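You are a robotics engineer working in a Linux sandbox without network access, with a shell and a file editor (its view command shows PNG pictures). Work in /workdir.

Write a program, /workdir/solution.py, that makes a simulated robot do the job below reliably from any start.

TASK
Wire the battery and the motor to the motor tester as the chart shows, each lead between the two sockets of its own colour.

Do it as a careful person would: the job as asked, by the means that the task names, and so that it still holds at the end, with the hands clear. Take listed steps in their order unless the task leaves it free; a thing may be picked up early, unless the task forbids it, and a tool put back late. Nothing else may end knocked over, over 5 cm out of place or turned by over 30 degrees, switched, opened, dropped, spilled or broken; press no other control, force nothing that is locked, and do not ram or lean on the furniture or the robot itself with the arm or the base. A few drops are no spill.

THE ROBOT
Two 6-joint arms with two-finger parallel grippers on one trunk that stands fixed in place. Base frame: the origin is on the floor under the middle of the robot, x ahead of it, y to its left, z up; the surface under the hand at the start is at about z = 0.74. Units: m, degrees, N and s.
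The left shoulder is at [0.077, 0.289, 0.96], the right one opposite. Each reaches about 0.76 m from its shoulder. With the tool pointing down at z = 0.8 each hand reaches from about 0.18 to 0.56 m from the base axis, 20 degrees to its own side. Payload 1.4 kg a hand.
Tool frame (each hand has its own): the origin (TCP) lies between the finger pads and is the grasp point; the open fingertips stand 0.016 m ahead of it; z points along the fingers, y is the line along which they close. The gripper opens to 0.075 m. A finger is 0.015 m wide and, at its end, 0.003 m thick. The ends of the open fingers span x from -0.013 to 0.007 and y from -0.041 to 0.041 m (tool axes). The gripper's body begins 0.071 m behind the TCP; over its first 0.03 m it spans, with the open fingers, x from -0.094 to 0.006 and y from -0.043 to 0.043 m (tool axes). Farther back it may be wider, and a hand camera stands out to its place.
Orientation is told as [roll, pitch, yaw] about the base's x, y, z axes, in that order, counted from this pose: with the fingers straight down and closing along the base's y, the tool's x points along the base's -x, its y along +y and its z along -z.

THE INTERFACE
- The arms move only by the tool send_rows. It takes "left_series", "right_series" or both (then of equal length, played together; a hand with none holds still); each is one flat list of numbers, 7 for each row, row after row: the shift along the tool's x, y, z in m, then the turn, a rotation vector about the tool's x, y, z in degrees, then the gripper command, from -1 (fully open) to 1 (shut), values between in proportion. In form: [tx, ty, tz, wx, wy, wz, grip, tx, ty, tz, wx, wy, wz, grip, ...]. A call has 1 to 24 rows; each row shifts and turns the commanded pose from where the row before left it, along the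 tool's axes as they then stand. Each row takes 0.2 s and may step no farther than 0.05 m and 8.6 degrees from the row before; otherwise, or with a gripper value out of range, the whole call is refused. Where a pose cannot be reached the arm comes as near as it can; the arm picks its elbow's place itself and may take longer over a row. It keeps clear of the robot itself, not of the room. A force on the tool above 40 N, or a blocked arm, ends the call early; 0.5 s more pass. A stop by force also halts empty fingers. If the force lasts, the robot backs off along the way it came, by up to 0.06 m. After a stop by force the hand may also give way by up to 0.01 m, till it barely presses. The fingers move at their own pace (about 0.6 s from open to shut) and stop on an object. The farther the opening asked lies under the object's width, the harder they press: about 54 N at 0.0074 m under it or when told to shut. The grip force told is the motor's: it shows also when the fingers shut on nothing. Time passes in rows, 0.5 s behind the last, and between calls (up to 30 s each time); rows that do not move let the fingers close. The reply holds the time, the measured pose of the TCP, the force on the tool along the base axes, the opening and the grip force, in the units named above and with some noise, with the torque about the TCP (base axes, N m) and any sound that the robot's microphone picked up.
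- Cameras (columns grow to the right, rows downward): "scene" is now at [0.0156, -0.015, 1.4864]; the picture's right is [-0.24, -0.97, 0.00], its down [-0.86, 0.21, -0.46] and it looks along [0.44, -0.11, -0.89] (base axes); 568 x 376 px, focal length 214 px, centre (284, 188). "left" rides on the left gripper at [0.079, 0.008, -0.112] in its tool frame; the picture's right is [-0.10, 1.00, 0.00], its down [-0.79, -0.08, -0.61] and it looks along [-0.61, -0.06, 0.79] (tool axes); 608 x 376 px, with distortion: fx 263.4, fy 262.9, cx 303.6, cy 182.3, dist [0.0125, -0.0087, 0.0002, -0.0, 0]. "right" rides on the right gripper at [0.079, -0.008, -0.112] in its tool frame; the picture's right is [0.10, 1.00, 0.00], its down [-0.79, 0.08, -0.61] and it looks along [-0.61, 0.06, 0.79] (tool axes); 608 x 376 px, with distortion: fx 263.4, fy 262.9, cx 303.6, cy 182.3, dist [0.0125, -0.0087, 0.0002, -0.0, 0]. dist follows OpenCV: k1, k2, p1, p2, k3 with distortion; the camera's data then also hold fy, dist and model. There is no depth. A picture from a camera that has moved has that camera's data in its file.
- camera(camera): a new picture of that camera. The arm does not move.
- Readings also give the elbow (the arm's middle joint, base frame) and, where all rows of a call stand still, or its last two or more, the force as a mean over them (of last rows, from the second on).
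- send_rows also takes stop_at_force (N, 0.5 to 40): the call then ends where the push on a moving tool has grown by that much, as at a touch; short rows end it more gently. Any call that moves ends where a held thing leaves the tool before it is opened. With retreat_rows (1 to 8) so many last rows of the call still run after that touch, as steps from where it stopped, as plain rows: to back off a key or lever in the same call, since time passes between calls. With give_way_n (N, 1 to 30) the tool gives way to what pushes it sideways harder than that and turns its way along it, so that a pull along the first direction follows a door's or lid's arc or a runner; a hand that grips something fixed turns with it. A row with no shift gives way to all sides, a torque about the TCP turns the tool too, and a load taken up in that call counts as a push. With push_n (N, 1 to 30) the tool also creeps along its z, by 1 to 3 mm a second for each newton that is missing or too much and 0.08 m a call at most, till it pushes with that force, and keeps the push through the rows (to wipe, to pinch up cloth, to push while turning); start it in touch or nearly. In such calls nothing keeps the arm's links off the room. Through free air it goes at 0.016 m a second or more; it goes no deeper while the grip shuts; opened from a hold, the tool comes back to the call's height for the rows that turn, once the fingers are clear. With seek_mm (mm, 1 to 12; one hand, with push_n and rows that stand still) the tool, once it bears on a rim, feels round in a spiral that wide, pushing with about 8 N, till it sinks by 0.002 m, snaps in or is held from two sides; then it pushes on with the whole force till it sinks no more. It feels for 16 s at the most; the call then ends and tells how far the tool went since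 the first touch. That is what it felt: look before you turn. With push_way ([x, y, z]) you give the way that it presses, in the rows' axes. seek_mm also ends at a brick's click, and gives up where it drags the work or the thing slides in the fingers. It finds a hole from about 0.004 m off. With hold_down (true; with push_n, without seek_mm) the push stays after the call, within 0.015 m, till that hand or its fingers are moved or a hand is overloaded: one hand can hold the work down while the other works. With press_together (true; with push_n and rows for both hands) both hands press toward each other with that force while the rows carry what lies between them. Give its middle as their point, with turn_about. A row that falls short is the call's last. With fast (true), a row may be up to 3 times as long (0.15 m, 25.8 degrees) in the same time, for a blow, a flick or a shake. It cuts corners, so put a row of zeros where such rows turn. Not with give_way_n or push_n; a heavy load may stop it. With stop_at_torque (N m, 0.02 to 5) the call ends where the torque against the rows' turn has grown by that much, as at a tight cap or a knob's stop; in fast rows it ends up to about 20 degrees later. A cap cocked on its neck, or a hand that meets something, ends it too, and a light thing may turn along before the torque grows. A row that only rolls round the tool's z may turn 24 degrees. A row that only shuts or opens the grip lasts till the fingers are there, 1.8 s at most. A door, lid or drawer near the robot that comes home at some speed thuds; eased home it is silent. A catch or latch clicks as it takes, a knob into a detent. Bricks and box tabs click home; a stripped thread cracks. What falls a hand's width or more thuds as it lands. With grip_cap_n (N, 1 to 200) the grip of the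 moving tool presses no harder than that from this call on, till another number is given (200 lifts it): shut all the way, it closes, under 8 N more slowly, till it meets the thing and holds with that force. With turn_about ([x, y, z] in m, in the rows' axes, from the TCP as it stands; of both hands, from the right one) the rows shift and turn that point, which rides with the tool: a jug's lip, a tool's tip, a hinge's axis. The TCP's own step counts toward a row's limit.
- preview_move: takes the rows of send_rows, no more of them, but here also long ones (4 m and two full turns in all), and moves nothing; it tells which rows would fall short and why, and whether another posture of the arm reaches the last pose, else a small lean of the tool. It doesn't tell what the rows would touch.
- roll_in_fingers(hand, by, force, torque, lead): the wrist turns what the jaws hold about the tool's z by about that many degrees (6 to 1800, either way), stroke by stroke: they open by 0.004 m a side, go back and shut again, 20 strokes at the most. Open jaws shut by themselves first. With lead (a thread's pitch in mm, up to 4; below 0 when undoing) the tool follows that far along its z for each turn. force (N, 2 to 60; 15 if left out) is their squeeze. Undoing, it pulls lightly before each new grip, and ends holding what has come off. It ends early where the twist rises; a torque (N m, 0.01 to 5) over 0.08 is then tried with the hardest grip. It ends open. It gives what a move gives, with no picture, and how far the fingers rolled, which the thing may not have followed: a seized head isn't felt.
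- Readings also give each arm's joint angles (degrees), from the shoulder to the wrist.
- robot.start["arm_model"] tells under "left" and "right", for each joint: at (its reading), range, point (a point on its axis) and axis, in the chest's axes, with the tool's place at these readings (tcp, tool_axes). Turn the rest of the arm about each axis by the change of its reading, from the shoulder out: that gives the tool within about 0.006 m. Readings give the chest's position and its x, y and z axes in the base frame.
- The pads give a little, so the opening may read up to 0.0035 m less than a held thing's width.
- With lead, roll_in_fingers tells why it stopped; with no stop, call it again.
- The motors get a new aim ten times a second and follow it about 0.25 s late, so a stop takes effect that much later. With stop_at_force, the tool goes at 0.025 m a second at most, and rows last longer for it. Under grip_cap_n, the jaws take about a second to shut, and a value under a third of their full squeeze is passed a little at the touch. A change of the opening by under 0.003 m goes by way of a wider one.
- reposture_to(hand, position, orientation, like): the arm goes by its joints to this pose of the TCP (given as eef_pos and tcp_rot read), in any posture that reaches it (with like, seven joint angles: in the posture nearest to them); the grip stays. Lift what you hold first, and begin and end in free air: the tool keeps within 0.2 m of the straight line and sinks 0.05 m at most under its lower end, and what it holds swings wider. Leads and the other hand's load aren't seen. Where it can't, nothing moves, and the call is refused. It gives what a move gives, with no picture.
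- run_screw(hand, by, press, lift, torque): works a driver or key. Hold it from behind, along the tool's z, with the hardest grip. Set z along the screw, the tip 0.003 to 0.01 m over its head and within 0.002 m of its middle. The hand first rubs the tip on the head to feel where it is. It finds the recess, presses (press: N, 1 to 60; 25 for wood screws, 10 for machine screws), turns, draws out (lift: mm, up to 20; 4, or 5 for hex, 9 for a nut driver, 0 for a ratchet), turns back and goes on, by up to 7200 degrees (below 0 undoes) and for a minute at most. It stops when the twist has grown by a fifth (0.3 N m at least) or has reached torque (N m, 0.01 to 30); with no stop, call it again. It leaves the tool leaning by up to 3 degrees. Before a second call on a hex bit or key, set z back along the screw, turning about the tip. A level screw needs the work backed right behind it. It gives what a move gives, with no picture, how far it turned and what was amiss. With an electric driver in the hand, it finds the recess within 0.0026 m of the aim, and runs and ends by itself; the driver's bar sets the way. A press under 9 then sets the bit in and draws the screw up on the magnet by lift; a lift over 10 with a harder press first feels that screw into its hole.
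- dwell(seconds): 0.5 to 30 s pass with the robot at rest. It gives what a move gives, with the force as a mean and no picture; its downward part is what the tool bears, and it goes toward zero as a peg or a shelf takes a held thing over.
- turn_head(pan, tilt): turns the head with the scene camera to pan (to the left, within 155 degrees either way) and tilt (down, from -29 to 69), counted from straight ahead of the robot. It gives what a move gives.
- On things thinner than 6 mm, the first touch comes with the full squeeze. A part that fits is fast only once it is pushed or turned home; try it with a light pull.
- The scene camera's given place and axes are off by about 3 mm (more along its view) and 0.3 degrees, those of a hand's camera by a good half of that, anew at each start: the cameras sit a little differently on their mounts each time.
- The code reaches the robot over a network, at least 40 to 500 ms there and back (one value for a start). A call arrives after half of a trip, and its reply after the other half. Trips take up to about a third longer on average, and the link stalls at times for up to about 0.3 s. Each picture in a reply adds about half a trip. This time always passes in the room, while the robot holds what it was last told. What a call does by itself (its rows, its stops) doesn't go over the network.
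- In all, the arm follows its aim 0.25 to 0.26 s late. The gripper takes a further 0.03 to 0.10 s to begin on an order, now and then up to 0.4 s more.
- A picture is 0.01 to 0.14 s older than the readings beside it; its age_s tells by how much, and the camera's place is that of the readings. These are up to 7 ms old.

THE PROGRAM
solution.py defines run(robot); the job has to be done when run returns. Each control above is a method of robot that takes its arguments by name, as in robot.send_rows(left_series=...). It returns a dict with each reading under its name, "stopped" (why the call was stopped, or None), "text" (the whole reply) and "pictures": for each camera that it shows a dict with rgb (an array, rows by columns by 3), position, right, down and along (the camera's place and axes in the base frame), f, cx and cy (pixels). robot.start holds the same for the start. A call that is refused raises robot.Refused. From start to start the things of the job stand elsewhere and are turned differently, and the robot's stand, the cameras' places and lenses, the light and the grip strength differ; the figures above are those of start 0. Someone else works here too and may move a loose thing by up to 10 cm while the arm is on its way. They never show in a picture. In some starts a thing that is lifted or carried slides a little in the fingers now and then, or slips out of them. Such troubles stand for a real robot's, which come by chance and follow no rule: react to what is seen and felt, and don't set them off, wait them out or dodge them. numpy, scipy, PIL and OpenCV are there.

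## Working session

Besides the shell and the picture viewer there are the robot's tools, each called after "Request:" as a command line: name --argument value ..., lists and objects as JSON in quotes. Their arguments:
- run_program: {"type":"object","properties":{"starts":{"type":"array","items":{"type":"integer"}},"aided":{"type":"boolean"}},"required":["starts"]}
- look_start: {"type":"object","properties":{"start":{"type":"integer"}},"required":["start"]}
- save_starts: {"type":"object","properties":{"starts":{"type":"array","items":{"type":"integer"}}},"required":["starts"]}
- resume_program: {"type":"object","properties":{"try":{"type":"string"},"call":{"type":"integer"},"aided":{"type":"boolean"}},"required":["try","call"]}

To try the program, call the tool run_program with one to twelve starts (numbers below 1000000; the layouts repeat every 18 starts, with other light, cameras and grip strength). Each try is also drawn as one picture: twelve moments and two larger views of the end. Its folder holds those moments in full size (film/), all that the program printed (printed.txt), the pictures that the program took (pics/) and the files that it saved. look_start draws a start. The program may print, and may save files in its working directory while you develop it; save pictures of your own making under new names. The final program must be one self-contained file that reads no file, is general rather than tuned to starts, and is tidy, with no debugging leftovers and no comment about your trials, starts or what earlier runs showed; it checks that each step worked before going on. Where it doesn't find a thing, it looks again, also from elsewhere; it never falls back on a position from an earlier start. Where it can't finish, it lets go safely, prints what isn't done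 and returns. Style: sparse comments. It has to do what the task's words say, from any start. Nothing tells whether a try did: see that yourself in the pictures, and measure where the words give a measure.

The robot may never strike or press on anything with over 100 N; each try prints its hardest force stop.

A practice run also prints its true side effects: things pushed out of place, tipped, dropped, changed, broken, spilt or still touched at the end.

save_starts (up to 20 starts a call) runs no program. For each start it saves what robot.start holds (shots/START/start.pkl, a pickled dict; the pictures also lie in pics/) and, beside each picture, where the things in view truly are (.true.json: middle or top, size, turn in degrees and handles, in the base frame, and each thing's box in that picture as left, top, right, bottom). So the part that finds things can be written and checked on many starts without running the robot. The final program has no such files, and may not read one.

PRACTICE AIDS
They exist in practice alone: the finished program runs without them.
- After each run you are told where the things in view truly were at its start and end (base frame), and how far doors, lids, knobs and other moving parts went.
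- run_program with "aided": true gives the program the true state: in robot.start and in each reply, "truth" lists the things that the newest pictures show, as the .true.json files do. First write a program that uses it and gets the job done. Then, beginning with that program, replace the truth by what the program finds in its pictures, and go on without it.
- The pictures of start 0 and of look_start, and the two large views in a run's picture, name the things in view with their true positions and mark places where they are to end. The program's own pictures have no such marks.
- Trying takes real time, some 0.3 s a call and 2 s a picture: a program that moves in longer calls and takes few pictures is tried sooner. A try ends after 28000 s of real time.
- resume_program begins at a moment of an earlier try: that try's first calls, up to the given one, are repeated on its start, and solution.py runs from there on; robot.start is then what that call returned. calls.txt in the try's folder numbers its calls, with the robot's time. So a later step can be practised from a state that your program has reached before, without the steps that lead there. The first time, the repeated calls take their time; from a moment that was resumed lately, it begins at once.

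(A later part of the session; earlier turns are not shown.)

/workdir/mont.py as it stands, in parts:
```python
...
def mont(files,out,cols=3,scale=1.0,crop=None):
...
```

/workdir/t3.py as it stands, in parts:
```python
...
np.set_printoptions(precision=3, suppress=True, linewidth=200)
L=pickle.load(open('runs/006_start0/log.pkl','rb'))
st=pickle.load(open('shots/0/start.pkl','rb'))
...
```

```bash
cd /workdir; head -c 22000 runs/011_start0/printed.txt | cut -c1-230
```

```text
    #5 p1 scan left red(431 -31 746.0 y3 p0.5) q0.89 c0.24 red(435 -80 746.0 y3 p0.3) q0.84 c0.33 bla(427 237 746.0 y1 p0.3) q0.94 c0.07 bla(427 190 746.0 y-0 p0.4) q0.93 c0.03 blu(374 -167 746.0 y-9 p0.7) q0.94 c0.33 blu(382 -120
    #10 p3 scan right red(436 -76 746.0 y4 p0.1) q0.96 c0.05 red(433 -28 745.9 y4 p0.3) q0.95 c0.09 bla(427 194 746.0 y2 p0.5) q0.90 c0.30 bla(427 242 746.1 y6 p0.2) q0.67 c0.18 blu(376 -164 746.0 y-8 p0.2) q0.96 c0.07 blu(383 -11
#10 p3 survey True {'battery': array([0.477 , 0.1326, 0.014 ]), 'tester': array([ 0.4775, -0.0418,  0.0027]), 'motor': array([ 0.4779, -0.2173,  0.0005])}
#10 p3 t=16 PLAN right red (436 -76 746.0 y4 p0.1) lean 20  tester  cost -3.9 red[444 -27 746 y4 t90] red[447 -74 746 y4 t90]
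    #13 p4 scan right red(438 -75 745.9 y4 p0.3) q0.97 c0.06 red(435 -27 745.9 y4 p0.2) q0.96 c0.15
    #13 p4 follow True (438 -75 745.9 y4 p0.9)
    #15 p5 follow True (438 -75 745.8 y4 p1.1)
    #19 p6 follow True (439 -75 745.6 y4 p1.1)
    #21 p7 watch  q1.00 moved 0.6 (6 -0 -14.5 y1 p21.5) w 10.6 world (439 -78 745.6 y5 p0.4) red[444 -27 746 y4 t90] red[447 -78 746 y5 t90]
    #21 p7 close True h 0.4 w 10.6
    #25 p8 watch  q1.00 moved 0.9 (6 -0 -14.5 y0 p21.0) w 10.6 world (429 20 769.2 y-0 p0.2) red[434 -18 746 y-31 t90] red[438 22 770 y0 t90]
    #27 p9 watch  q0.85 moved 0.5 (6 -0 -14.6 y0 p20.9) w 10.6 world (449 22 767.7 y-0 p-0.6) red[436 -15 746 y-31 t90] red[458 24 769 y0 t90]
    #29 p10 watch  q0.58 moved 0.5 (6 -0 -14.7 y0 p20.8) w 10.6 world (453 18 769.5 y0 p-0.2) red[436 -15 746 y-32 t90] red[462 20 771 y0 t90]
    #32 p10 push 4 from [-2.2  0.6 -0.1] depth 6.7 [ 8.3 -1.3 -0.3] [-5.6, -2.4, -2.8]
      #33 right ['heard: snap'] [-12.6, -0.8, -0.6]
    #33 p10 push 13 from [ 8.3 -1.3 -0.3] depth 15.6 [20.8 -3.1  0.9] [-12.6, -0.8, -0.6]
    #34 p10 push 0 from [20.8 -3.1  0.9] depth 15.8 [15.8 -0.3 -1. ] [1.3, 1.2, 0.7]
    #36 p10 IN tester red red[436 -15 746 y-32 t90] red[480 22 770 y0 t90]
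    #39 p11 scan right red(425 -18 745.9 y-32 p0.4) q0.97 c0.07 bla(427 192 745.9 y2 p0.6) q0.92 c0.12 bla(426 240 746.0 y2 p0.3) q0.90 c0.21 blu(376 -165 746.0 y-8 p0.5) q0.91 c0.23 blu(383 -118 745.9 y-8 p0.3) q0.86 c0.18 yel(35
#39 p11 t=70 PLAN left red (425 -18 745.9 y-32 p0.4) lean 20  battery  cost -7.3 red[436 -15 746 y-32 t90] red[480 22 770 y0 t90]
    #43 p12 scan left red(425 -17 746.0 y-33 p0.4) q0.90 c0.05
    #43 p12 follow True (425 -18 746.0 y-32 p0.9)
    #45 p13 follow True (425 -18 746.2 y-33 p1.1)
    #50 p14 follow True (426 -18 746.0 y-32 p1.1)
    #52 p15 watch  q0.87 moved 0.5 (8 0 -18.2 y0 p22.5) w 10.6 world (424 -18 745.8 y-33 p1.5) red[435 -14 746 y-33 t90] red[480 22 770 y0 t90]
    #52 p15 close True h 3.9 w 10.6
    #56 p16 watch  q1.00 moved 0.7 (8 0 -18.3 y0 p22.5) w 10.6 world (433 140 772.6 y1 p0.1) red[441 143 774 y-1 t92] red[480 22 770 y-2 t89]
    #58 p17 watch  q0.92 moved 1.2 (8 0 -18.4 y0 p22.0) w 10.6 world (450 145 770.5 y2 p-1.2) red[457 148 772 y-1 t92] red[480 22 770 y-2 t89]
    #60 p17 push 4 from [-1.7  1.7 -0.5] depth 6.2 [ 7.8  1.6 -0.2] [-5.0, -0.6, -0.8]
    #61 p17 push 13 from [ 7.8  1.6 -0.2] depth 12.5 [17.7  1.7  1. ] [-11.4, 1.2, -4.5]
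    #62 p17 push 16 from [17.7  1.7  1. ] depth 13.2 [19.6  1.8  2. ] [-9.5, -2.0, -2.6]
    #63 p17 push 18 from [19.6  1.8  2. ] depth 14.2 [21.4  1.9  2.4] [-14.4, -0.2, -8.7]
      #64 left ['heard: snap'] [-11.4, -1.8, -4.8]
    #64 p17 push 21 from [21.4  1.9  2.4] depth 15.9 [24.3  1.9  3.8] [-11.4, -1.8, -4.8]
    #65 p17 push 0 from [24.3  1.9  3.8] depth 17.7 [17.7  0.7  1.6] [-0.8, -0.2, -2.0]
    #67 p17 IN battery red red[480 150 770 y2 t90] red[480 22 770 y-2 t90]
#67 p17 t=129 PLAN left black (427 192 745.9 y2 p0.6) lean 20  tester  cost -3.2 bla[438 244 746 y1 t90] bla[439 196 746 y1 t90]
    #71 p18 scan left bla(430 192 745.9 y1 p0.6) q0.92 c0.01 bla(429 240 745.8 y0 p0.3) q0.90 c0.01
    #71 p18 follow True (430 192 745.7 y1 p1.3)
    #73 p19 follow True (430 193 745.6 y1 p1.3)
    #78 p20 watch  q0.83 moved 1.2 (11 0 -18.7 y-1 p21.8) w 10.9 world (430 193 745.7 y-0 p1.9) bla[438 244 746 y1 t90] bla[439 196 746 y0 t89]
    #78 p20 close True h 2.9 w 10.9
    #82 p21 watch  q0.80 moved 1.5 (12 -0 -18.7 y-1 p21.3) w 10.9 world (431 -8 768.2 y0 p-0.3) bla[382 129 746 y53 t88] bla[441 -6 768 y1 t91]
    #84 p22 watch  q0.58 moved 0.9 (12 -0 -18.8 y-0 p21.0) w 10.9 world (450 -7 770.7 y0 p-0.9) bla[382 129 746 y53 t88] bla[461 -5 771 y1 t91]
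    #86 p22 push 4 from [-1.2 -0.2 -0. ] depth 7.1 [8.7 1.1 0.4] [-6.9, 2.1, -0.4]
      #87 left ['heard: snap'] [-7.0, -2.5, 1.7]
    #87 p22 push 13 from [8.7 1.1 0.4] depth 15.3 [20.5  2.2  2. ] [-7.0, -2.5, 1.7]
    #88 p22 push 0 from [20.5  2.2  2. ] depth 15.1 [15.1 -1.3 -0.7] [0.2, 0.5, 2.5]
    #90 p22 IN tester black bla[382 129 746 y53 t89] bla[481 -6 770 y0 t90]
    #93 p23 scan left bla(372 127 745.9 y52 p0.3) q0.86 c0.08 blu(376 -165 746.0 y-8 p0.5) q0.91 c0.23 blu(382 -116 746.0 y-9 p0.6) q0.90 c0.41 yel(351 -246 745.9 y31 p0.1) q0.98 c0.12 yel(375 -287 746.0 y31 p0.0) q0.87 c0.20 ora(
#93 p23 t=178 PLAN left black (372 127 745.9 y52 p0.3) lean 20  battery  cost -6.9 bla[382 129 746 y53 t89] bla[481 -6 770 y0 t90]
    #96 p24 scan left bla(371 126 745.9 y52 p0.4) q0.97 c0.00
    #96 p24 follow True (372 127 745.8 y52 p0.8)
    #98 p25 follow True (372 128 745.8 y52 p0.3)
    #103 p26 watch  q0.83 moved 4.3 (13 0 -19.0 y-1 p16.1) w 10.9 world (373 129 746.9 y52 p-4.2) bla[382 129 747 y52 t92] bla[481 -6 770 y0 t90]
    #103 p26 close True h 3.9 w 10.9
    #107 p27 watch  q0.92 moved 1.3 (13 -0 -19.2 y-0 p16.9) w 10.8 world (433 118 770.5 y2 p0.9) bla[443 119 771 y2 t88] bla[481 -6 770 y0 t90]
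    #109 p28 watch  q0.92 moved 1.1 (13 -0 -19.6 y-0 p16.4) w 10.8 world (447 117 769.1 y1 p-0.4) bla[457 119 770 y2 t89] bla[481 -6 770 y0 t90]
    #111 p28 push 4 from [-0.3 -0.6 -0.3] depth 7.3 [ 8.9  0.7 -0. ] [-6.3, 1.2, -0.9]
      #112 left ['heard: snap'] [-10.5, -0.5, -4.6]
    #112 p28 push 13 from [ 8.9  0.7 -0. ] depth 15.7 [20.9  1.4  2. ] [-10.5, -0.5, -4.6]
    #113 p28 push 0 from [20.9  1.4  2. ] depth 16.6 [16.6 -0.  -0.3] [-0.2, 1.6, -3.8]
    #115 p28 IN battery black bla[481 120 770 y1 t89] bla[481 -6 770 y0 t90]
#115 p28 t=224 PLAN right orange (401 63 746.0 y-28 p0.5) lean 20  tester  cost -2.6 ora[412 64 746 y-28 t90] ora[390 26 746 y-27 t90]
    #120 p29 scan right ora(401 63 746.0 y-28 p0.7) q1.00 c0.06 ora(380 24 745.9 y-28 p0.7) q0.94 c0.36
    #120 p29 follow True (401 63 745.9 y-28 p1.3)
    #122 p30 follow True (401 63 745.9 y-28 p1.4)
    #127 p31 follow True (401 64 745.8 y-29 p1.8)
    #129 p32 watch  q1.00 moved 2.2 (5 0 -13.2 y-1 p22.7) w 11.1 world (402 61 745.9 y-29 p0.9) ora[410 63 747 y-28 t90] ora[390 26 746 y-27 t90]
    #129 p32 close True h 0.2 w 11.1
    #133 p33 watch  q1.00 moved 0.3 (5 0 -13.2 y-1 p22.5) w 11.1 world (430 -96 773.2 y1 p-0.5) ora[440 -94 774 y1 t92] ora[404 -3 746 y58 t90]
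    #135 p34 watch  q0.76 moved 3.1 (6 0 -12.8 y-1 p18.3) w 11.1 world (450 -103 771.8 y-0 p-4.9) ora[459 -102 772 y1 t92] ora[405 -8 746 y67 t90]
    #137 p35 watch  q0.68 moved 2.3 (5 0 -12.5 y-1 p20.4) w 11.1 world (449 -105 769.7 y0 p2.1) ora[460 -103 771 y1 t87] ora[406 -10 746 y68 t90]
    #140 p35 push 4 from [-2.6  0.4  0.1] depth 6.0 [ 7.6 -0.9  0.8] [-4.7, -1.9, -3.1]
    #141 p35 push 13 from [ 7.6 -0.9  0.8] depth 12.7 [17.9 -2.5  2.8] [-15.5, -1.2, -6.9]
    #142 p35 push 16 from [17.9 -2.5  2.8] depth 12.5 [18.9 -2.7  3.7] [-10.7, 1.3, -1.6]
    #143 p35 push 18 from [18.9 -2.7  3.7] depth 12.3 [19.5 -3.5  3.3] [-21.2, -1.8, -4.4]
    #144 p35 push 21 from [19.5 -3.5  3.3] depth 12.3 [20.7 -3.2  4.8] [-13.9, 2.2, -1.0]
    #145 p35 push 0 from [20.7 -3.2  4.8] depth 13.0 [13.   0.3  0.5] [0.6, -0.4, -5.1]
    #146 p35 push -2 from [13.   0.3  0.5] depth 10.2 [9.4 3.  0.4] [5.3, 0.2, -8.7]
      #147 right ["right hand out of reach, approached as far as the arm can: row 1 (row 1: the arm can't take that pose from this posture; short by 0.0 m and 4.0 degrees)"] [0.0, -0.3, -0.8]
    #148 p35 IN tester orange ora[478 -102 770 y0 t91] ora[407 -13 746 y73 t90]
    #151 p36 scan right blu(374 -165 746.0 y-8 p0.2) q0.85 c0.24 blu(381 -117 746.0 y-7 p0.3) q0.82 c0.47 yel(348 -246 746.0 y32 p-0.1) q0.97 c0.33 yel(372 -287 746.0 y31 p-0.0) q0.93 c0.40 ora(396 -15 746.0 y73 p0.2) q0.87 c0.16
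#151 p36 t=295 PLAN right orange (396 -15 746.0 y73 p0.2) lean 20  motor  cost -6.6 ora[478 -102 770 y0 t91] ora[407 -13 746 y73 t90]
    #154 p37 scan right ora(394 -15 746.0 y73 p0.0) q0.99 c0.00
    #154 p37 follow True (394 -14 745.9 y73 p0.1)
    #156 p38 follow True (394 -15 745.9 y73 p0.2)
    #160 p39 watch  q0.75 moved 3.4 (15 -0 -16.8 y-1 p18.7) w 10.8 world (396 -13 745.8 y72 p-1.2) ora[478 -102 770 y0 t91] ora[408 -13 747 y73 t91]
    #160 p39 close True h 0.6 w 10.8
    #164 p40 watch  q0.75 moved 0.9 (15 0 -16.7 y-1 p19.0) w 10.7 world (433 -241 772.6 y-0 p-0.2) ora[478 -102 770 y1 t90] ora[445 -238 774 y1 t90]
    #166 p41 watch  q0.67 moved 3.8 (17 -0 -14.7 y-1 p18.6) w 10.7 world (448 -246 773.1 y-1 p-0.7) ora[478 -102 770 y1 t90] ora[459 -243 772 y1 t90]
    #168 p42 watch  q0.17 moved 4.0 (17 -0 -14.7 y-1 p18.6) w 10.7 world (449 -246 770.8 y-0 p-0.3) ora[478 -102 770 y1 t90] ora[460 -243 770 y0 t90]
    #168 p42 PLUG_IN FAILED motor orange ora[478 -102 770 y1 t90] ora[460 -243 770 y0 t90]
    #176 p43 scan right blu(373 -165 746.0 y-8 p0.2) q0.97 c0.12 blu(384 -128 745.9 y-13 p0.4) q0.94 c0.27 yel(371 -287 745.9 y31 p0.2) q0.95 c0.31 yel(354 -259 745.9 y23 p0.3) q0.90 c0.22
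#176 p43 t=342 PLAN right blue (373 -165 746.0 y-8 p0.2) lean 20  motor  cost -3.1 blu[397 -125 746 y-14 t90] blu[386 -162 746 y-8 t90]
      #177 right ['heard: thud'] [1.5, -0.1, 0.5]
    #179 p44 scan right blu(383 -128 746.1 y-14 p0.5) q0.68 c0.30
    #179 p44 PICK FAILED h 44.3 blu[397 -126 746 y-14 t90] blu[386 -162 746 y-8 t90]
#179 p44 t=347 PLAN right yellow (354 -259 745.9 y23 p0.3) lean 20  tester  cost -2.2 yel[367 -255 746 y22 t90] yel[385 -284 746 y31 t90]
    #183 p45 scan right yel(372 -286 745.9 y30 p0.4) q0.97 c0.03 yel(353 -258 746.0 y21 p0.6) q0.97 c0.00
    #183 p45 follow True (353 -258 745.8 y21 p1.2)
    #185 p46 follow True (354 -257 745.8 y21 p1.7)
    #189 p47 watch  q0.67 moved 1.2 (13 0 -15.9 y-0 p21.5) w 10.8 world (354 -256 745.9 y21 p1.1) yel[367 -255 746 y21 t90] yel[385 -284 746 y31 t90]
    #189 p47 close True h 0.2 w 10.8
    #193 p48 watch  q0.92 moved 1.8 (14 -0 -16.3 y-1 p19.0) w 10.8 world (429 -77 768.4 y-1 p-2.2) yel[439 -74 769 y1 t91] yel[378 -235 746 y-60 t90]
    #195 p49 watch  q0.71 moved 2.6 (14 -0 -16.5 y-1 p19.8) w 10.8 world (449 -78 770.2 y-0 p0.2) yel[459 -74 771 y1 t89] yel[378 -235 746 y-57 t90]
    #197 p50 watch  q0.74 moved 1.2 (14 -0 -16.5 y-1 p20.5) w 10.8 world (450 -77 770.0 y-0 p0.9) yel[460 -74 771 y1 t89] yel[377 -235 746 y-57 t90]
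    #199 p50 push 4 from [-4.4 -0.5 -1.2] depth 5.4 [ 7.  -1.3  0.7] [-6.1, -0.7, -0.9]
    #200 p50 push 13 from [ 7.  -1.3  0.7] depth 12.9 [18.1 -2.9  1.5] [-13.5, -0.3, -2.5]
      #201 right ['heard: snap'] [-9.0, 0.9, -0.5]
    #201 p50 push 16 from [18.1 -2.9  1.5] depth 16.0 [22.4 -2.8  3.4] [-9.0, 0.9, -0.5]
    #202 p50 push 0 from [22.4 -2.8  3.4] depth 17.0 [17.   0.3  0.1] [-2.1, -1.7, -3.6]
    #204 p50 IN tester yellow yel[481 -74 770 y1 t90] yel[379 -233 747 y-66 t85]
    #207 p51 scan right blu(383 -128 746.0 y-15 p0.4) q0.78 c0.14 yel(365 -236 746.0 y-67 p0.2) q0.87 c0.05
#207 p51 t=400 PLAN right yellow (365 -236 746.0 y-67 p0.2) lean 20  motor  cost -7.0 yel[481 -74 770 y1 t90] yel[379 -233 747 y-66 t85]
    #210 p52 scan right yel(365 -236 746.0 y-67 p1.2) q0.91 c0.01
    #210 p52 follow True (365 -236 745.9 y-66 p3.1)
    #212 p53 follow True (365 -236 745.9 y-66 p4.3)
    #216 p54 watch  q0.67 moved 4.4 (16 -0 -16.4 y-0 p27.0) w 10.9 world (366 -238 745.9 y-66 p7.1) yel[481 -74 770 y1 t90] yel[379 -233 747 y-66 t86]
    #216 p54 close True h -0.1 w 10.9
    #220 p55 watch  q0.34 moved 2.0 (16 -0 -16.4 y-0 p27.0) w 10.9 world (428 -218 770.0 y0 p0.4) yel[481 -74 770 y1 t90] yel[439 -215 770 y0 t93]
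    #222 p56 watch  q0.33 moved 1.5 (16 -0 -16.4 y-0 p27.0) w 10.9 world (447 -219 770.4 y-0 p-0.6) yel[481 -74 770 y1 t90] yel[458 -216 771 y0 t94]
    #224 p56 push 4 from [0.  0.2 2. ] depth 4.9 [ 6.5 -0.7  0.2] [-2.2, 0.3, -0.3]
    #225 p56 push 13 from [ 6.5 -0.7  0.2] depth 11.0 [16.2 -1.2  1.6] [-9.6, 0.0, -0.5]
    #226 p56 push 16 from [16.2 -1.2  1.6] depth 11.4 [17.8 -1.3  2.9] [-13.3, -0.7, 1.0]
    #227 p56 push 18 from [17.8 -1.3  2.9] depth 11.5 [18.7 -1.6  3.1] [-17.4, -0.7, -4.1]
    #228 p56 push 21 from [18.7 -1.6  3.1] depth 12.3 [20.7 -1.6  4.7] [-14.3, 0.9, -2.8]
    #229 p56 push 0 from [20.7 -1.6  4.7] depth 14.5 [14.5  0.6  2.3] [-4.8, -0.7, 5.5]
    #230 p56 push -2 from [14.5  0.6  2.3] depth 12.8 [12.   2.7  3.1] [8.5, -0.1, -6.9]
      #231 right ["right hand out of reach, approached as far as the arm can: row 1 (row 1: the arm can't take that pose from this posture; short by 0.0 m and 5.0 degrees)"] [0.9, -1.3, -0.6]
    #232 p56 IN motor yellow yel[481 -74 770 y1 t90] yel[478 -215 770 y0 t90]
#232 p56 t=454 PLAN right blue (383 -128 746.0 y-15 p0.4) lean 20  motor  cost -2.6 blu[397 -126 746 y-14 t90] blu[386 -162 746 y-8 t90]
    #236 p57 scan right blu(384 -128 746.0 y-14 p0.6) q0.71 c0.36 blu(374 -165 745.9 y-10 p0.5) q0.60 c0.41
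    #236 p57 follow True (384 -128 746.0 y-15 p1.3)
    #238 p58 follow True (384 -128 746.0 y-15 p1.2)
    #242 p59 follow False (384 -128 746.0 y-15 p1.1)
    #244 p60 watch  q0.69 moved 13.8 (-6 0 -13.0 y0 p20.9) w 11.2 world (377 -121 746.6 y-16 p-0.9) blu[390 -118 747 y-15 t91] blu[386 -162 746 y-8 t90]
    #244 p60 close True h 3.4 w 11.2
      #245 right ['stopped in row 2 (right hand): the force on the tool passed its limit at 204 N (the readings are from after the stop); the commanded pose is now the measured one'] [1.5, 1.7, -1.6]
    #248 p61 watch  q1.00 moved 0.3 (-6 0 -12.9 y0 p20.9) w 10.8 world (425 -190 773.3 y-1 p0.9) blu[438 -187 775 y0 t89] blu[416 -170 746 y43 t90]
    #250 p62 watch  q0.98 moved 0.9 (-6 0 -12.8 y-0 p20.6) w 10.8 world (449 -191 768.9 y-0 p-0.6) blu[461 -188 770 y0 t91] blu[437 -170 746 y45 t90]
    #252 p62 push 4 from [-2.  -0.6  0.4] depth 3.8 [ 5.4 -0.8  0.6] [-3.3, -1.2, -2.1]
    #253 p62 push 13 from [ 5.4 -0.8  0.6] depth 4.2 [ 9.4 -1.3  0.9] [-17.8, -2.7, 2.5]
    #254 p62 push 16 from [ 9.4 -1.3  0.9] depth 4.2 [10.6 -1.9  1.7] [-17.2, -1.4, 4.2]
      #255 right [] [-23.5, -0.4, 1.2]
    #255 p62 push 18 from [10.6 -1.9  1.7] depth 3.6 [10.8 -2.7  1.4] [-23.5, -0.4, 1.2]
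    #256 p62 push 21 from [10.8 -2.7  1.4] depth 4.1 [12.5 -2.2  3.1] [-15.4, 1.2, 1.7]
    #257 p62 push 0 from [12.5 -2.2  3.1] depth 2.4 [ 2.4 -0.5  0.9] [0.7, 0.0, 0.0]
    #258 p62 push -2 from [ 2.4 -0.5  0.9] depth -10.4 [-11.2  -0.6  -3. ] [2.8, 0.4, -0.7]
    #260 p63 watch  q0.96 moved 0.7 (-6 0 -12.8 y-0 p20.9) w 10.8 world (437 -190 768.2 y-1 p1.2) blu[450 -187 769 y0 t88] blu[447 -171 746 y43 t90]
    #262 p64 watch  q0.96 moved 0.4 (-6 0 -12.7 y0 p21.0) w 10.8 world (446 -189 770.1 y-1 p-0.3) blu[459 -186 772 y0 t90] blu[448 -171 746 y43 t90]
    #264 p64 push 4 from [0.2 1.  1.3] depth 4.9 [ 6.5 -1.7 -0.3] [-5.0, 1.4, 1.1]
    #265 p64 push 13 from [ 6.5 -1.7 -0.3] depth 4.2 [ 9.4 -2.3  1.3] [-11.6, 0.7, -1.9]
    #266 p64 push 16 from [ 9.4 -2.3  1.3] depth 4.4 [10.8 -2.3  2.2] [-13.5, -1.1, 2.7]
      #267 right [] [-24.0, -0.4, -2.0]
    #267 p64 push 18 from [10.8 -2.3  2.2] depth 3.7 [10.9 -3.   1.3] [-24.0, -0.4, -2.0]
    #268 p64 push 21 from [10.9 -3.   1.3] depth 4.4 [12.8 -3.3  3. ] [-18.4, 1.5, 5.0]
    #269 p64 push 0 from [12.8 -3.3  3. ] depth -103.8 [-103.8  -16.5  -14.3] [0.2, -0.2, 1.4]
    #270 p64 push -2 from [-103.8  -16.5  -14.3] depth -117.2 [-118.   -18.9  -12.4] [1.3, -0.7, -1.5]
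    #272 p65 watch  q1.00 moved 0.9 (-6 0 -12.6 y-0 p21.2) w 10.8 world (333 -208 769.9 y2 p23.9) blu[348 -207 770 y3 t66] blu[369 -221 746 y26 t90]
    #276 p66 watch  q1.00 moved 0.2 (-6 0 -12.5 y-0 p21.3) w 10.8 world (445 -189 768.7 y-0 p-0.1) blu[458 -186 770 y0 t90] blu[431 -246 746 y-6 t90]
    #278 p67 watch  q1.00 moved 0.4 (-6 0 -12.5 y-0 p21.3) w 10.8 world (448 -190 768.0 y-1 p-0.2) blu[460 -187 769 y0 t90] blu[432 -247 746 y-7 t90]
    #280 p67 push 4 from [ 0.2  0.7 -0.3] depth 2.5 [ 4.1 -0.4 -0.8] [-5.2, 1.4, 1.7]
    #281 p68 watch TOUCH q0.96 moved 1.6 (-7 0 -11.2 y0 p24.9) w 10.8 world (453 -190 766.5 y-0 p4.1) blu[467 -187 767 y0 t89] blu[437 -251 746 y-10 t90]
    #283 p69 watch  q1.00 moved 1.6 (-7 0 -12.1 y-0 p21.5) w 10.8 world (444 -193 767.0 y-1 p-3.4) blu[458 -190 768 y0 t93] blu[437 -250 746 y-11 t90]
    #285 p70 watch  q0.96 moved 0.8 (-7 0 -12.2 y-0 p21.1) w 10.8 world (446 -190 775.2 y-1 p-1.1) blu[459 -187 776 y0 t91] blu[437 -252 746 y-11 t90]
    #287 p71 watch  q0.96 moved 0.1 (-7 0 -12.2 y0 p21.0) w 10.8 world (448 -188 773.2 y-0 p-0.1) blu[461 -185 774 y0 t89] blu[437 -252 746 y-10 t90]
    #290 p71 push 4 from [-1.4  0.6  0.3] depth 3.1 [ 4.7 -0.7 -1.2] [-5.8, -0.7, -2.8]
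    #291 p72 watch TOUCH q0.96 moved 1.3 (-8 0 -10.2 y0 p23.4) w 10.8 world (452 -190 772.2 y-0 p2.9) blu[468 -187 772 y0 t89] blu[438 -253 746 y-11 t90]
    #293 p73 watch  q1.00 moved 0.3 (-8 0 -10.3 y0 p23.1) w 10.8 world (438 -194 767.7 y-1 p0.3) blu[455 -191 767 y0 t91] blu[439 -252 746 y-11 t90]
    #295 p74 watch  q0.96 moved 0.7 (-8 -0 -10.4 y-0 p22.7) w 10.8 world (447 -186 772.8 y-1 p-0.8) blu[463 -183 773 y0 t92] blu[439 -253 746 y-10 t90]
    #297 p75 watch  q0.96 moved 0.6 (-8 0 -10.5 y0 p22.6) w 10.8 world (446 -186 769.5 y-1 p-0.4) blu[463 -183 769 y0 t91] blu[439 -253 746 y-10 t90]
    #299 p75 push 4 from [-1.1  0.2 -0.4] depth 0.9 [ 2.5 -1.8 -0.9] [-3.2, 1.0, 0.7]
    #300 p76 watch TOUCH q0.96 moved 0.4 (-8 0 -10.4 y0 p23.0) w 10.8 world (451 -187 768.3 y-0 p1.3) blu[467 -184 768 y0 t90] blu[439 -254 746 y-10 t90]
    #302 p77 watch  q1.00 moved 0.8 (-8 0 -10.4 y0 p22.3) w 10.8 world (440 -191 768.9 y-1 p-0.7) blu[457 -188 769 y0 t91] blu[440 -253 746 y-10 t90]
    #304 p78 watch  q0.96 moved 0.6 (-8 0 -10.5 y0 p22.0) w 10.8 world (444 -193 771.8 y-1 p-0.9) blu[461 -190 772 y-1 t91] blu[440 -254 746 y-10 t90]
    #306 p79 watch  q1.00 moved 0.5 (-8 0 -10.6 y-0 p22.1) w 10.8 world (445 -193 769.2 y-1 p-0.0) blu[462 -190 769 y0 t90] blu[440 -254 746 y-10 t90]
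    #308 p79 push 4 from [-1.6  0.7  0.3] depth 0.7 [ 2.3 -1.  -0.8] [-8.5, -1.4, 2.6]
    #309 p80 watch TOUCH q0.96 moved 1.2 (-8 0 -9.9 y0 p24.1) w 10.8 world (450 -194 769.6 y-0 p3.2) blu[467 -190 769 y0 t89] blu[440 -254 746 y-9 t90]
    #310 p80 PLUG_IN FAILED motor blue blu[455 -191 767 y0 t92] blu[440 -253 746 y-10 t90]
    #318 p81 scan right blu(395 -178 745.9 y14 p0.5) q0.93 c0.08 blu(416 -253 746.0 y5 p0.2) q0.87 c0.09 ora(302 -89 746.0 y78 p0.1) q0.99 c0.05
#318 p81 t=623 PLAN right orange (302 -89 746.0 y78 p0.1) lean 20  motor  cost -6.3 ora[478 -102 770 y0 t90] ora[316 -89 747 y69 t93]
    #321 p82 scan right ora(302 -87 746.1 y78 p-0.8) q1.00 c0.01
    #321 p82 follow True (302 -88 746.2 y78 p-2.0)
    #323 p83 follow True (302 -89 746.6 y79 p-2.4)
    #327 p84 watch  q0.83 moved 2.8 (15 0 -15.6 y0 p16.3) w 11.5 world (300 -87 746.8 y79 p-3.9) ora[478 -102 770 y0 t90] ora[314 -88 748 y72 t92]
    #327 p84 close True h 0.5 w 11.5
    #331 p85 watch  q0.83 moved 1.1 (14 0 -15.4 y0 p17.0) w 11.5 world (427 -242 770.9 y-1 p0.8) ora[478 -102 770 y1 t90] ora[440 -240 774 y2 t89]
    #333 p86 watch  q0.67 moved 0.3 (14 0 -15.4 y0 p16.8) w 11.5 world (443 -245 769.5 y-1 p-0.4) ora[478 -102 770 y1 t90] ora[457 -243 772 y0 t90]
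    #335 p86 push 4 from [-1.2  0.2  1.4] depth 4.1 [ 5.7 -0.5  2.5] [-3.8, -0.1, 0.7]
    #336 p86 push 13 from [ 5.7 -0.5  2.5] depth 3.8 [ 9.  -1.2  2.7] [-13.0, 0.5, 1.1]
    #337 p86 push 16 from [ 9.  -1.2  2.7] depth 12.3 [18.7 -0.4  4.2] [-10.0, 0.5, -8.3]
      #338 right ['heard: snap'] [-18.9, 0.6, -7.0]
    #338 p86 push 18 from [18.7 -0.4  4.2] depth 16.5 [23.7 -0.   3.6] [-18.9, 0.6, -7.0]
    #339 p86 push 0 from [23.7 -0.   3.6] depth 18.0 [18.   0.7  0.9] [0.3, 1.0, -6.8]
    #341 p86 IN motor orange ora[478 -102 770 y1 t90] ora[481 -243 770 y0 t89]
#341 p86 t=673 PLAN right blue (395 -178 745.9 y14 p0.5) lean 20  tester  cost -3.4 blu[430 -214 747 y5 t86] blu[432 -250 746 y15 t90]
    #345 p87 scan right blu(415 -253 746.1 y15 p-0.1) q0.68 c0.11
    #345 p87 PICK FAILED h 45.6 blu[430 -214 747 y5 t86] blu[432 -250 746 y15 t90]
#345 p87 t=678 PLAN right blue (415 -253 746.1 y15 p-0.1) lean 20  motor  cost -2.9 blu[430 -214 747 y5 t86] blu[432 -250 746 y15 t90]
    #349 p88 scan right blu(415 -252 745.9 y14 p0.5) q0.95 c0.00 blu(412 -216 746.0 y2 p0.8) q0.60 c0.54
    #349 p88 follow True (415 -252 745.8 y14 p0.9)
    #351 p89 follow True (415 -252 745.8 y14 p1.1)
    #355 p90 watch  q0.83 moved 1.9 (11 -0 -15.9 y-0 p20.8) w 11.1 world (416 -251 745.5 y14 p-0.1) blu[432 -214 747 y5 t85] blu[431 -249 746 y14 t90]
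    #355 p90 close True h 0.3 w 11.1
    #359 p91 watch  q0.92 moved 0.6 (11 -0 -15.8 y-0 p21.1) w 11.1 world (423 -187 769.1 y-0 p1.2) blu[429 -224 747 y-12 t85] blu[438 -185 770 y1 t89]
    #361 p92 watch  q0.83 moved 0.7 (11 -0 -15.9 y-0 p20.7) w 11.1 world (445 -189 771.4 y-1 p-0.7) blu[429 -225 747 y-16 t86] blu[460 -186 772 y0 t91]
    #363 p93 watch  q0.83 moved 0.8 (11 -0 -16.0 y-0 p20.3) w 11.1 world (446 -190 769.0 y-1 p-0
```

View /workdir/runs/011_start0/film.png

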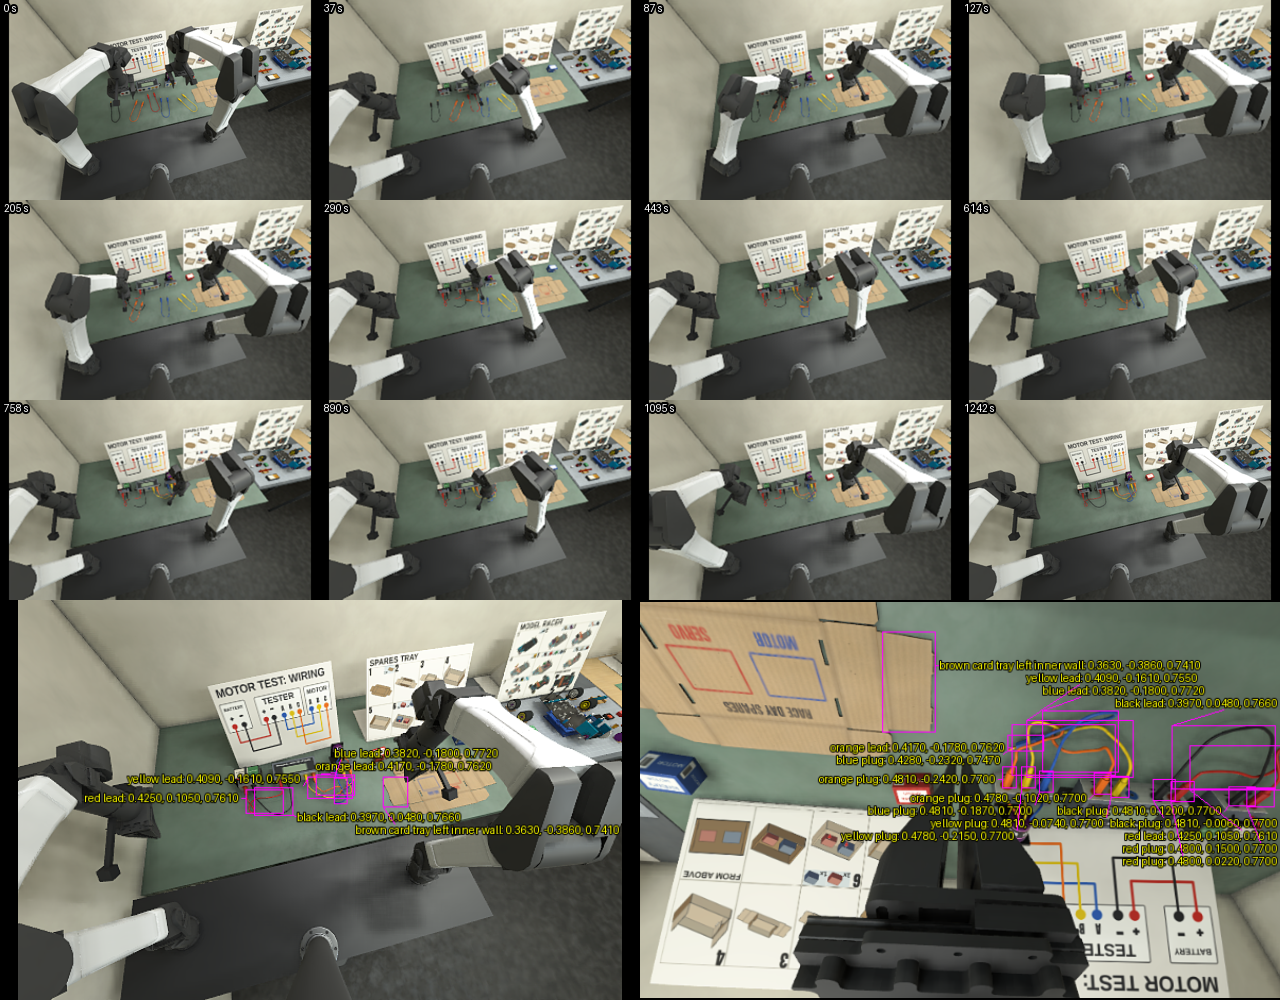

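```bash
cd /workdir && tail -c +22001 runs/011_start0/printed.txt | cut -c1-200 | head -60; ls runs/011_start0 runs/011_start0/pics | head -30; sed -n 236,250p runs/011_start0/calls.txt | cut -c1-400; cat mont.py
```

```text
.5) blu[429 -225 747 y-16 t86] blu[461 -187 770 y0 t90]
    #365 p93 push 4 from [-1.4 -0.7  0.6] depth 5.7 [ 7.3 -0.7  0. ] [-4.1, 0.2, -0.6]
      #366 right ['heard: snap'] [-8.1, 1.2, -0.1]
    #366 p93 push 13 from [ 7.3 -0.7  0. ] depth 15.2 [20.4 -1.2  2.5] [-8.1, 1.2, -0.1]
    #367 p93 push 0 from [20.4 -1.2  2.5] depth 15.8 [15.8  1.  -0.2] [2.5, -0.1, 0.1]
    #369 p93 IN motor blue blu[429 -227 746 y66 t87] blu[481 -187 770 y0 t89]
    #372 p94 scan right 
#372 p94 SEARCH ['blue']
    #374 p95 scan right 
    #376 p96 scan right 
    #379 p97 scan left 
    #382 p98 scan right blu(365 -214 746.2 y-57 p-0.4) q0.60 c0.15
#382 p98 t=747 PLAN right blue (365 -214 746.2 y-57 p-0.4) lean 20  tester  cost -5.9 blu[429 -227 746 y66 t87] blu[481 -187 770 y0 t89]
    #385 p99 scan right blu(362 -244 746.0 y-52 p-0.0) q0.53 c0.00
    #385 p99 PICK FAILED h 45.2 blu[429 -227 746 y67 t87] blu[481 -187 770 y0 t89]
#385 p99 t=753 PLAN right blue (362 -244 746.0 y-52 p-0.0) lean 20  tester  cost -6.2 blu[429 -227 746 y67 t87] blu[481 -187 770 y0 t89]
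    #389 p100 scan right blu(359 -200 746.1 y-56 p-0.8) q0.61 c0.01
    #389 p100 PICK FAILED h 44.1 blu[429 -227 746 y68 t88] blu[481 -187 770 y0 t89]
#389 p100 t=758 PLAN right blue (359 -200 746.1 y-56 p-0.8) lean 20  tester  cost -6.4 blu[429 -227 746 y68 t88] blu[481 -187 770 y0 t89]
    #393 p101 scan right 
    #393 p101 PICK FAILED h 45.1 blu[429 -227 746 y66 t87] blu[481 -187 770 y0 t89]
#393 p101 SEARCH ['blue']
    #397 p102 scan left 
    #400 p103 scan right blu(399 -224 745.9 y-25 p0.3) q0.52 c0.64
#400 p103 t=778 PLAN right blue (399 -224 745.9 y-25 p0.3) lean 20  tester  cost -4.1 blu[429 -226 746 y71 t88] blu[481 -187 770 y0 t89]
    #403 p104 scan right blu(397 -219 746.1 y-53 p0.4) q0.51 c0.66
    #403 p104 PICK FAILED h 45.8 blu[429 -226 746 y71 t88] blu[481 -187 770 y0 t89]
#403 p104 t=783 PLAN right blue (397 -219 746.1 y-53 p0.4) lean 20  tester  cost -2.0 blu[429 -226 746 y71 t88] blu[481 -187 770 y0 t89]
    #407 p105 scan right 
    #407 p105 PICK FAILED h 46.3 blu[429 -226 746 y71 t88] blu[481 -187 770 y0 t89]
#407 p105 SEARCH ['blue']
    #410 p106 scan right blu(410 -229 746.0 y-27 p0.3) q0.54 c0.58
#410 p106 t=797 PLAN right blue (410 -229 746.0 y-27 p0.3) lean 20  tester  cost -2.5 blu[429 -226 746 y71 t88] blu[481 -187 770 y0 t89]
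    #413 p107 scan right blu(396 -221 745.9 y-38 p0.5) q0.64 c0.38
    #413 p107 follow True (403 -228 745.6 y-37 p3.5)
    #415 p108 follow False (396 -221 745.3 y-39 p4.7)
    #415 p108 PICK FAILED h 11.4 blu[429 -227 746 y69 t89] blu[481 -187 770 y0 t89]
#415 p108 t=808 PLAN right blue (396 -221 745.9 y-38 p0.5) lean 20  tester  cost -1.3 blu[429 -227 746 y69 t89] blu[481 -187 770 y0 t89]
    #419 p109 scan right blu(394 -223 745.9 y-39 p0.3) q0.52 c0.54
    #419 p109 follow True (395 -223 745.8 y-37 p0.6)
    #421 p110 follow False (395 -223 745.8 y-37 p0.6)
    #421 p110 PICK FAILED h 18.0 blu[429 -228 746 y62 t89] blu[481 -187 770 y0 t90]
#421 p110 t=818 PLAN right blue (394 -223 745.9 y-39 p0.3) lean 20  tester  cost 1.6 blu[429 -228 746 y62 t89] blu[481 -187 770 y0 t90]
    #425 p111 scan right blu(386 -226 745.9 y-33 p0.1) q0.63 c0.15
    #425 p111 follow True (383 -226 745.8 y-38 p1.0)
    #427 p112 follow False (383 -226 745.8 y-38 p1.0)
    #427 p112 PICK FAILED h 17.5 blu[428 -228 746 y126 t88] blu[481 -187 770 y0 t90]
#427 p112 t=827 PLAN right blue (386 -226 745.9 y-33 p0.1) lean 20  tester  cost 1.9 blu[428 -228 746 y126 t88] blu[481 -187 770 y0 t90]
    #431 p113 scan right blu(394 -220 746.0 y-48 p0.7) q0.62 c0.44
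    #431 p113 follow True (396 -221 746.0 y-41 p2.2)
    #433 p114 follow True (395 -220 746.5 y-41 p1.6)
    #438 p114 close False h 4.9 w 18.9
    #438 p114 PICK FAILED h 5.3 blu[427 -232 746 y-52 t90] blu[481 -187 770 y0 t90]
#438 p114 t=846 PLAN right blue (394 -220 746.0 y-48 p0.7) lean 20  tester  cost 5.0 blu[427 -232 746 y-52 t90] blu[481 -187 770 y0 t90]
    #442 p115 scan right 
    #442 p115 PICK FAILED h 44.8 blu[428 -232 747 y-46 t86] blu[481 -187 770 y0 t90]
#442 p115 SEARCH ['blue']
    #446 p116 scan left 
    #449 p117 scan right 
    #452 p118 scan left blu(371 -180 746.0 y68 p-0.2) q0.53 c0.47
runs/011_start0:
calls.txt
film
film.png
log.pkl
pics
printed.txt
solution.py

runs/011_start0/pics:
000_left.json
000_left.png
000_right.json
000_right.png
000_scene.json
000_scene.png
003_left.json
003_left.png
006_left.json
006_left.png
010_right.json
010_right.png
012_right.json
012_right.png
016_right.json
016_right.png
019_right.json
019_right.png
024_right.json
024_right.png
236 460.4 s camera
237 463.5 s send_rows
238 464.1 s camera
239 466.3 s send_rows
240 469.4 s send_rows
241 472.5 s send_rows
242 473.0 s camera
243 474.7 s send_rows
244 475.4 s camera
245 476.9 s send_rows
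246 479.7 s send_rows
247 482.0 s send_rows
248 482.5 s camera
249 486.1 s send_rows
250 486.6 s camera
import sys,cv2,numpy as np
def mont(files,out,cols=3,scale=1.0,crop=None):
    ims=[]
    for f in files:
        im=cv2.imread(f) if isinstance(f,str) else f
        if crop: im=im[crop[1]:crop[3],crop[0]:crop[2]]
        if scale!=1: im=cv2.resize(im,None,fx=scale,fy=scale,interpolation=cv2.INTER_CUBIC)
        ims.append(im)
    h=max(i.shape[0] for i in ims);w=max(i.shape[1] for i in ims)
    rows=(len(ims)+cols-1)//cols
    M=np.zeros((rows*h,cols*w,3),np.uint8)
    for k,i in enumerate(ims):
        M[k//cols*h:k//cols*h+i.shape[0],k%cols*w:k%cols*w+i.shape[1]]=i
    cv2.imwrite(out,M)
if __name__=='__main__':
    mont(sys.argv[4:],sys.argv[1],int(sys.argv[2]),float(sys.argv[3]))
```

```bash
cd /workdir && cat > pm.py <<'EOF'
import sys,pickle,cv2,numpy as np
from mont import mont
# usage: pm.py run cols scale idx...   (pictures turned upright)
run,cols,scale=sys.argv[1],int(sys.argv[2]),float(sys.argv[3])
import glob
d=glob.glob('runs/%s*'%run)[0]
L=pickle.load(open(d+'/log.pkl','rb'))['log']
ims=[]
for a in sys.argv[4:]:
    i=int(a);im=cv2.imdecode(L[i]['pic']['rgb'],1)[::-1,::-1,::-1].copy()
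    cv2.putText(im,'p%d #%d'%(i,L[i]['call']),(5,20),0,0.6,(255,255,255),2);ims.append(im)
mont(ims,'v/m.png',cols,scale)
EOF
python pm.py 011 3 1 57 58 59 60 61 62 63 65 94
```

```text
(no output)
```

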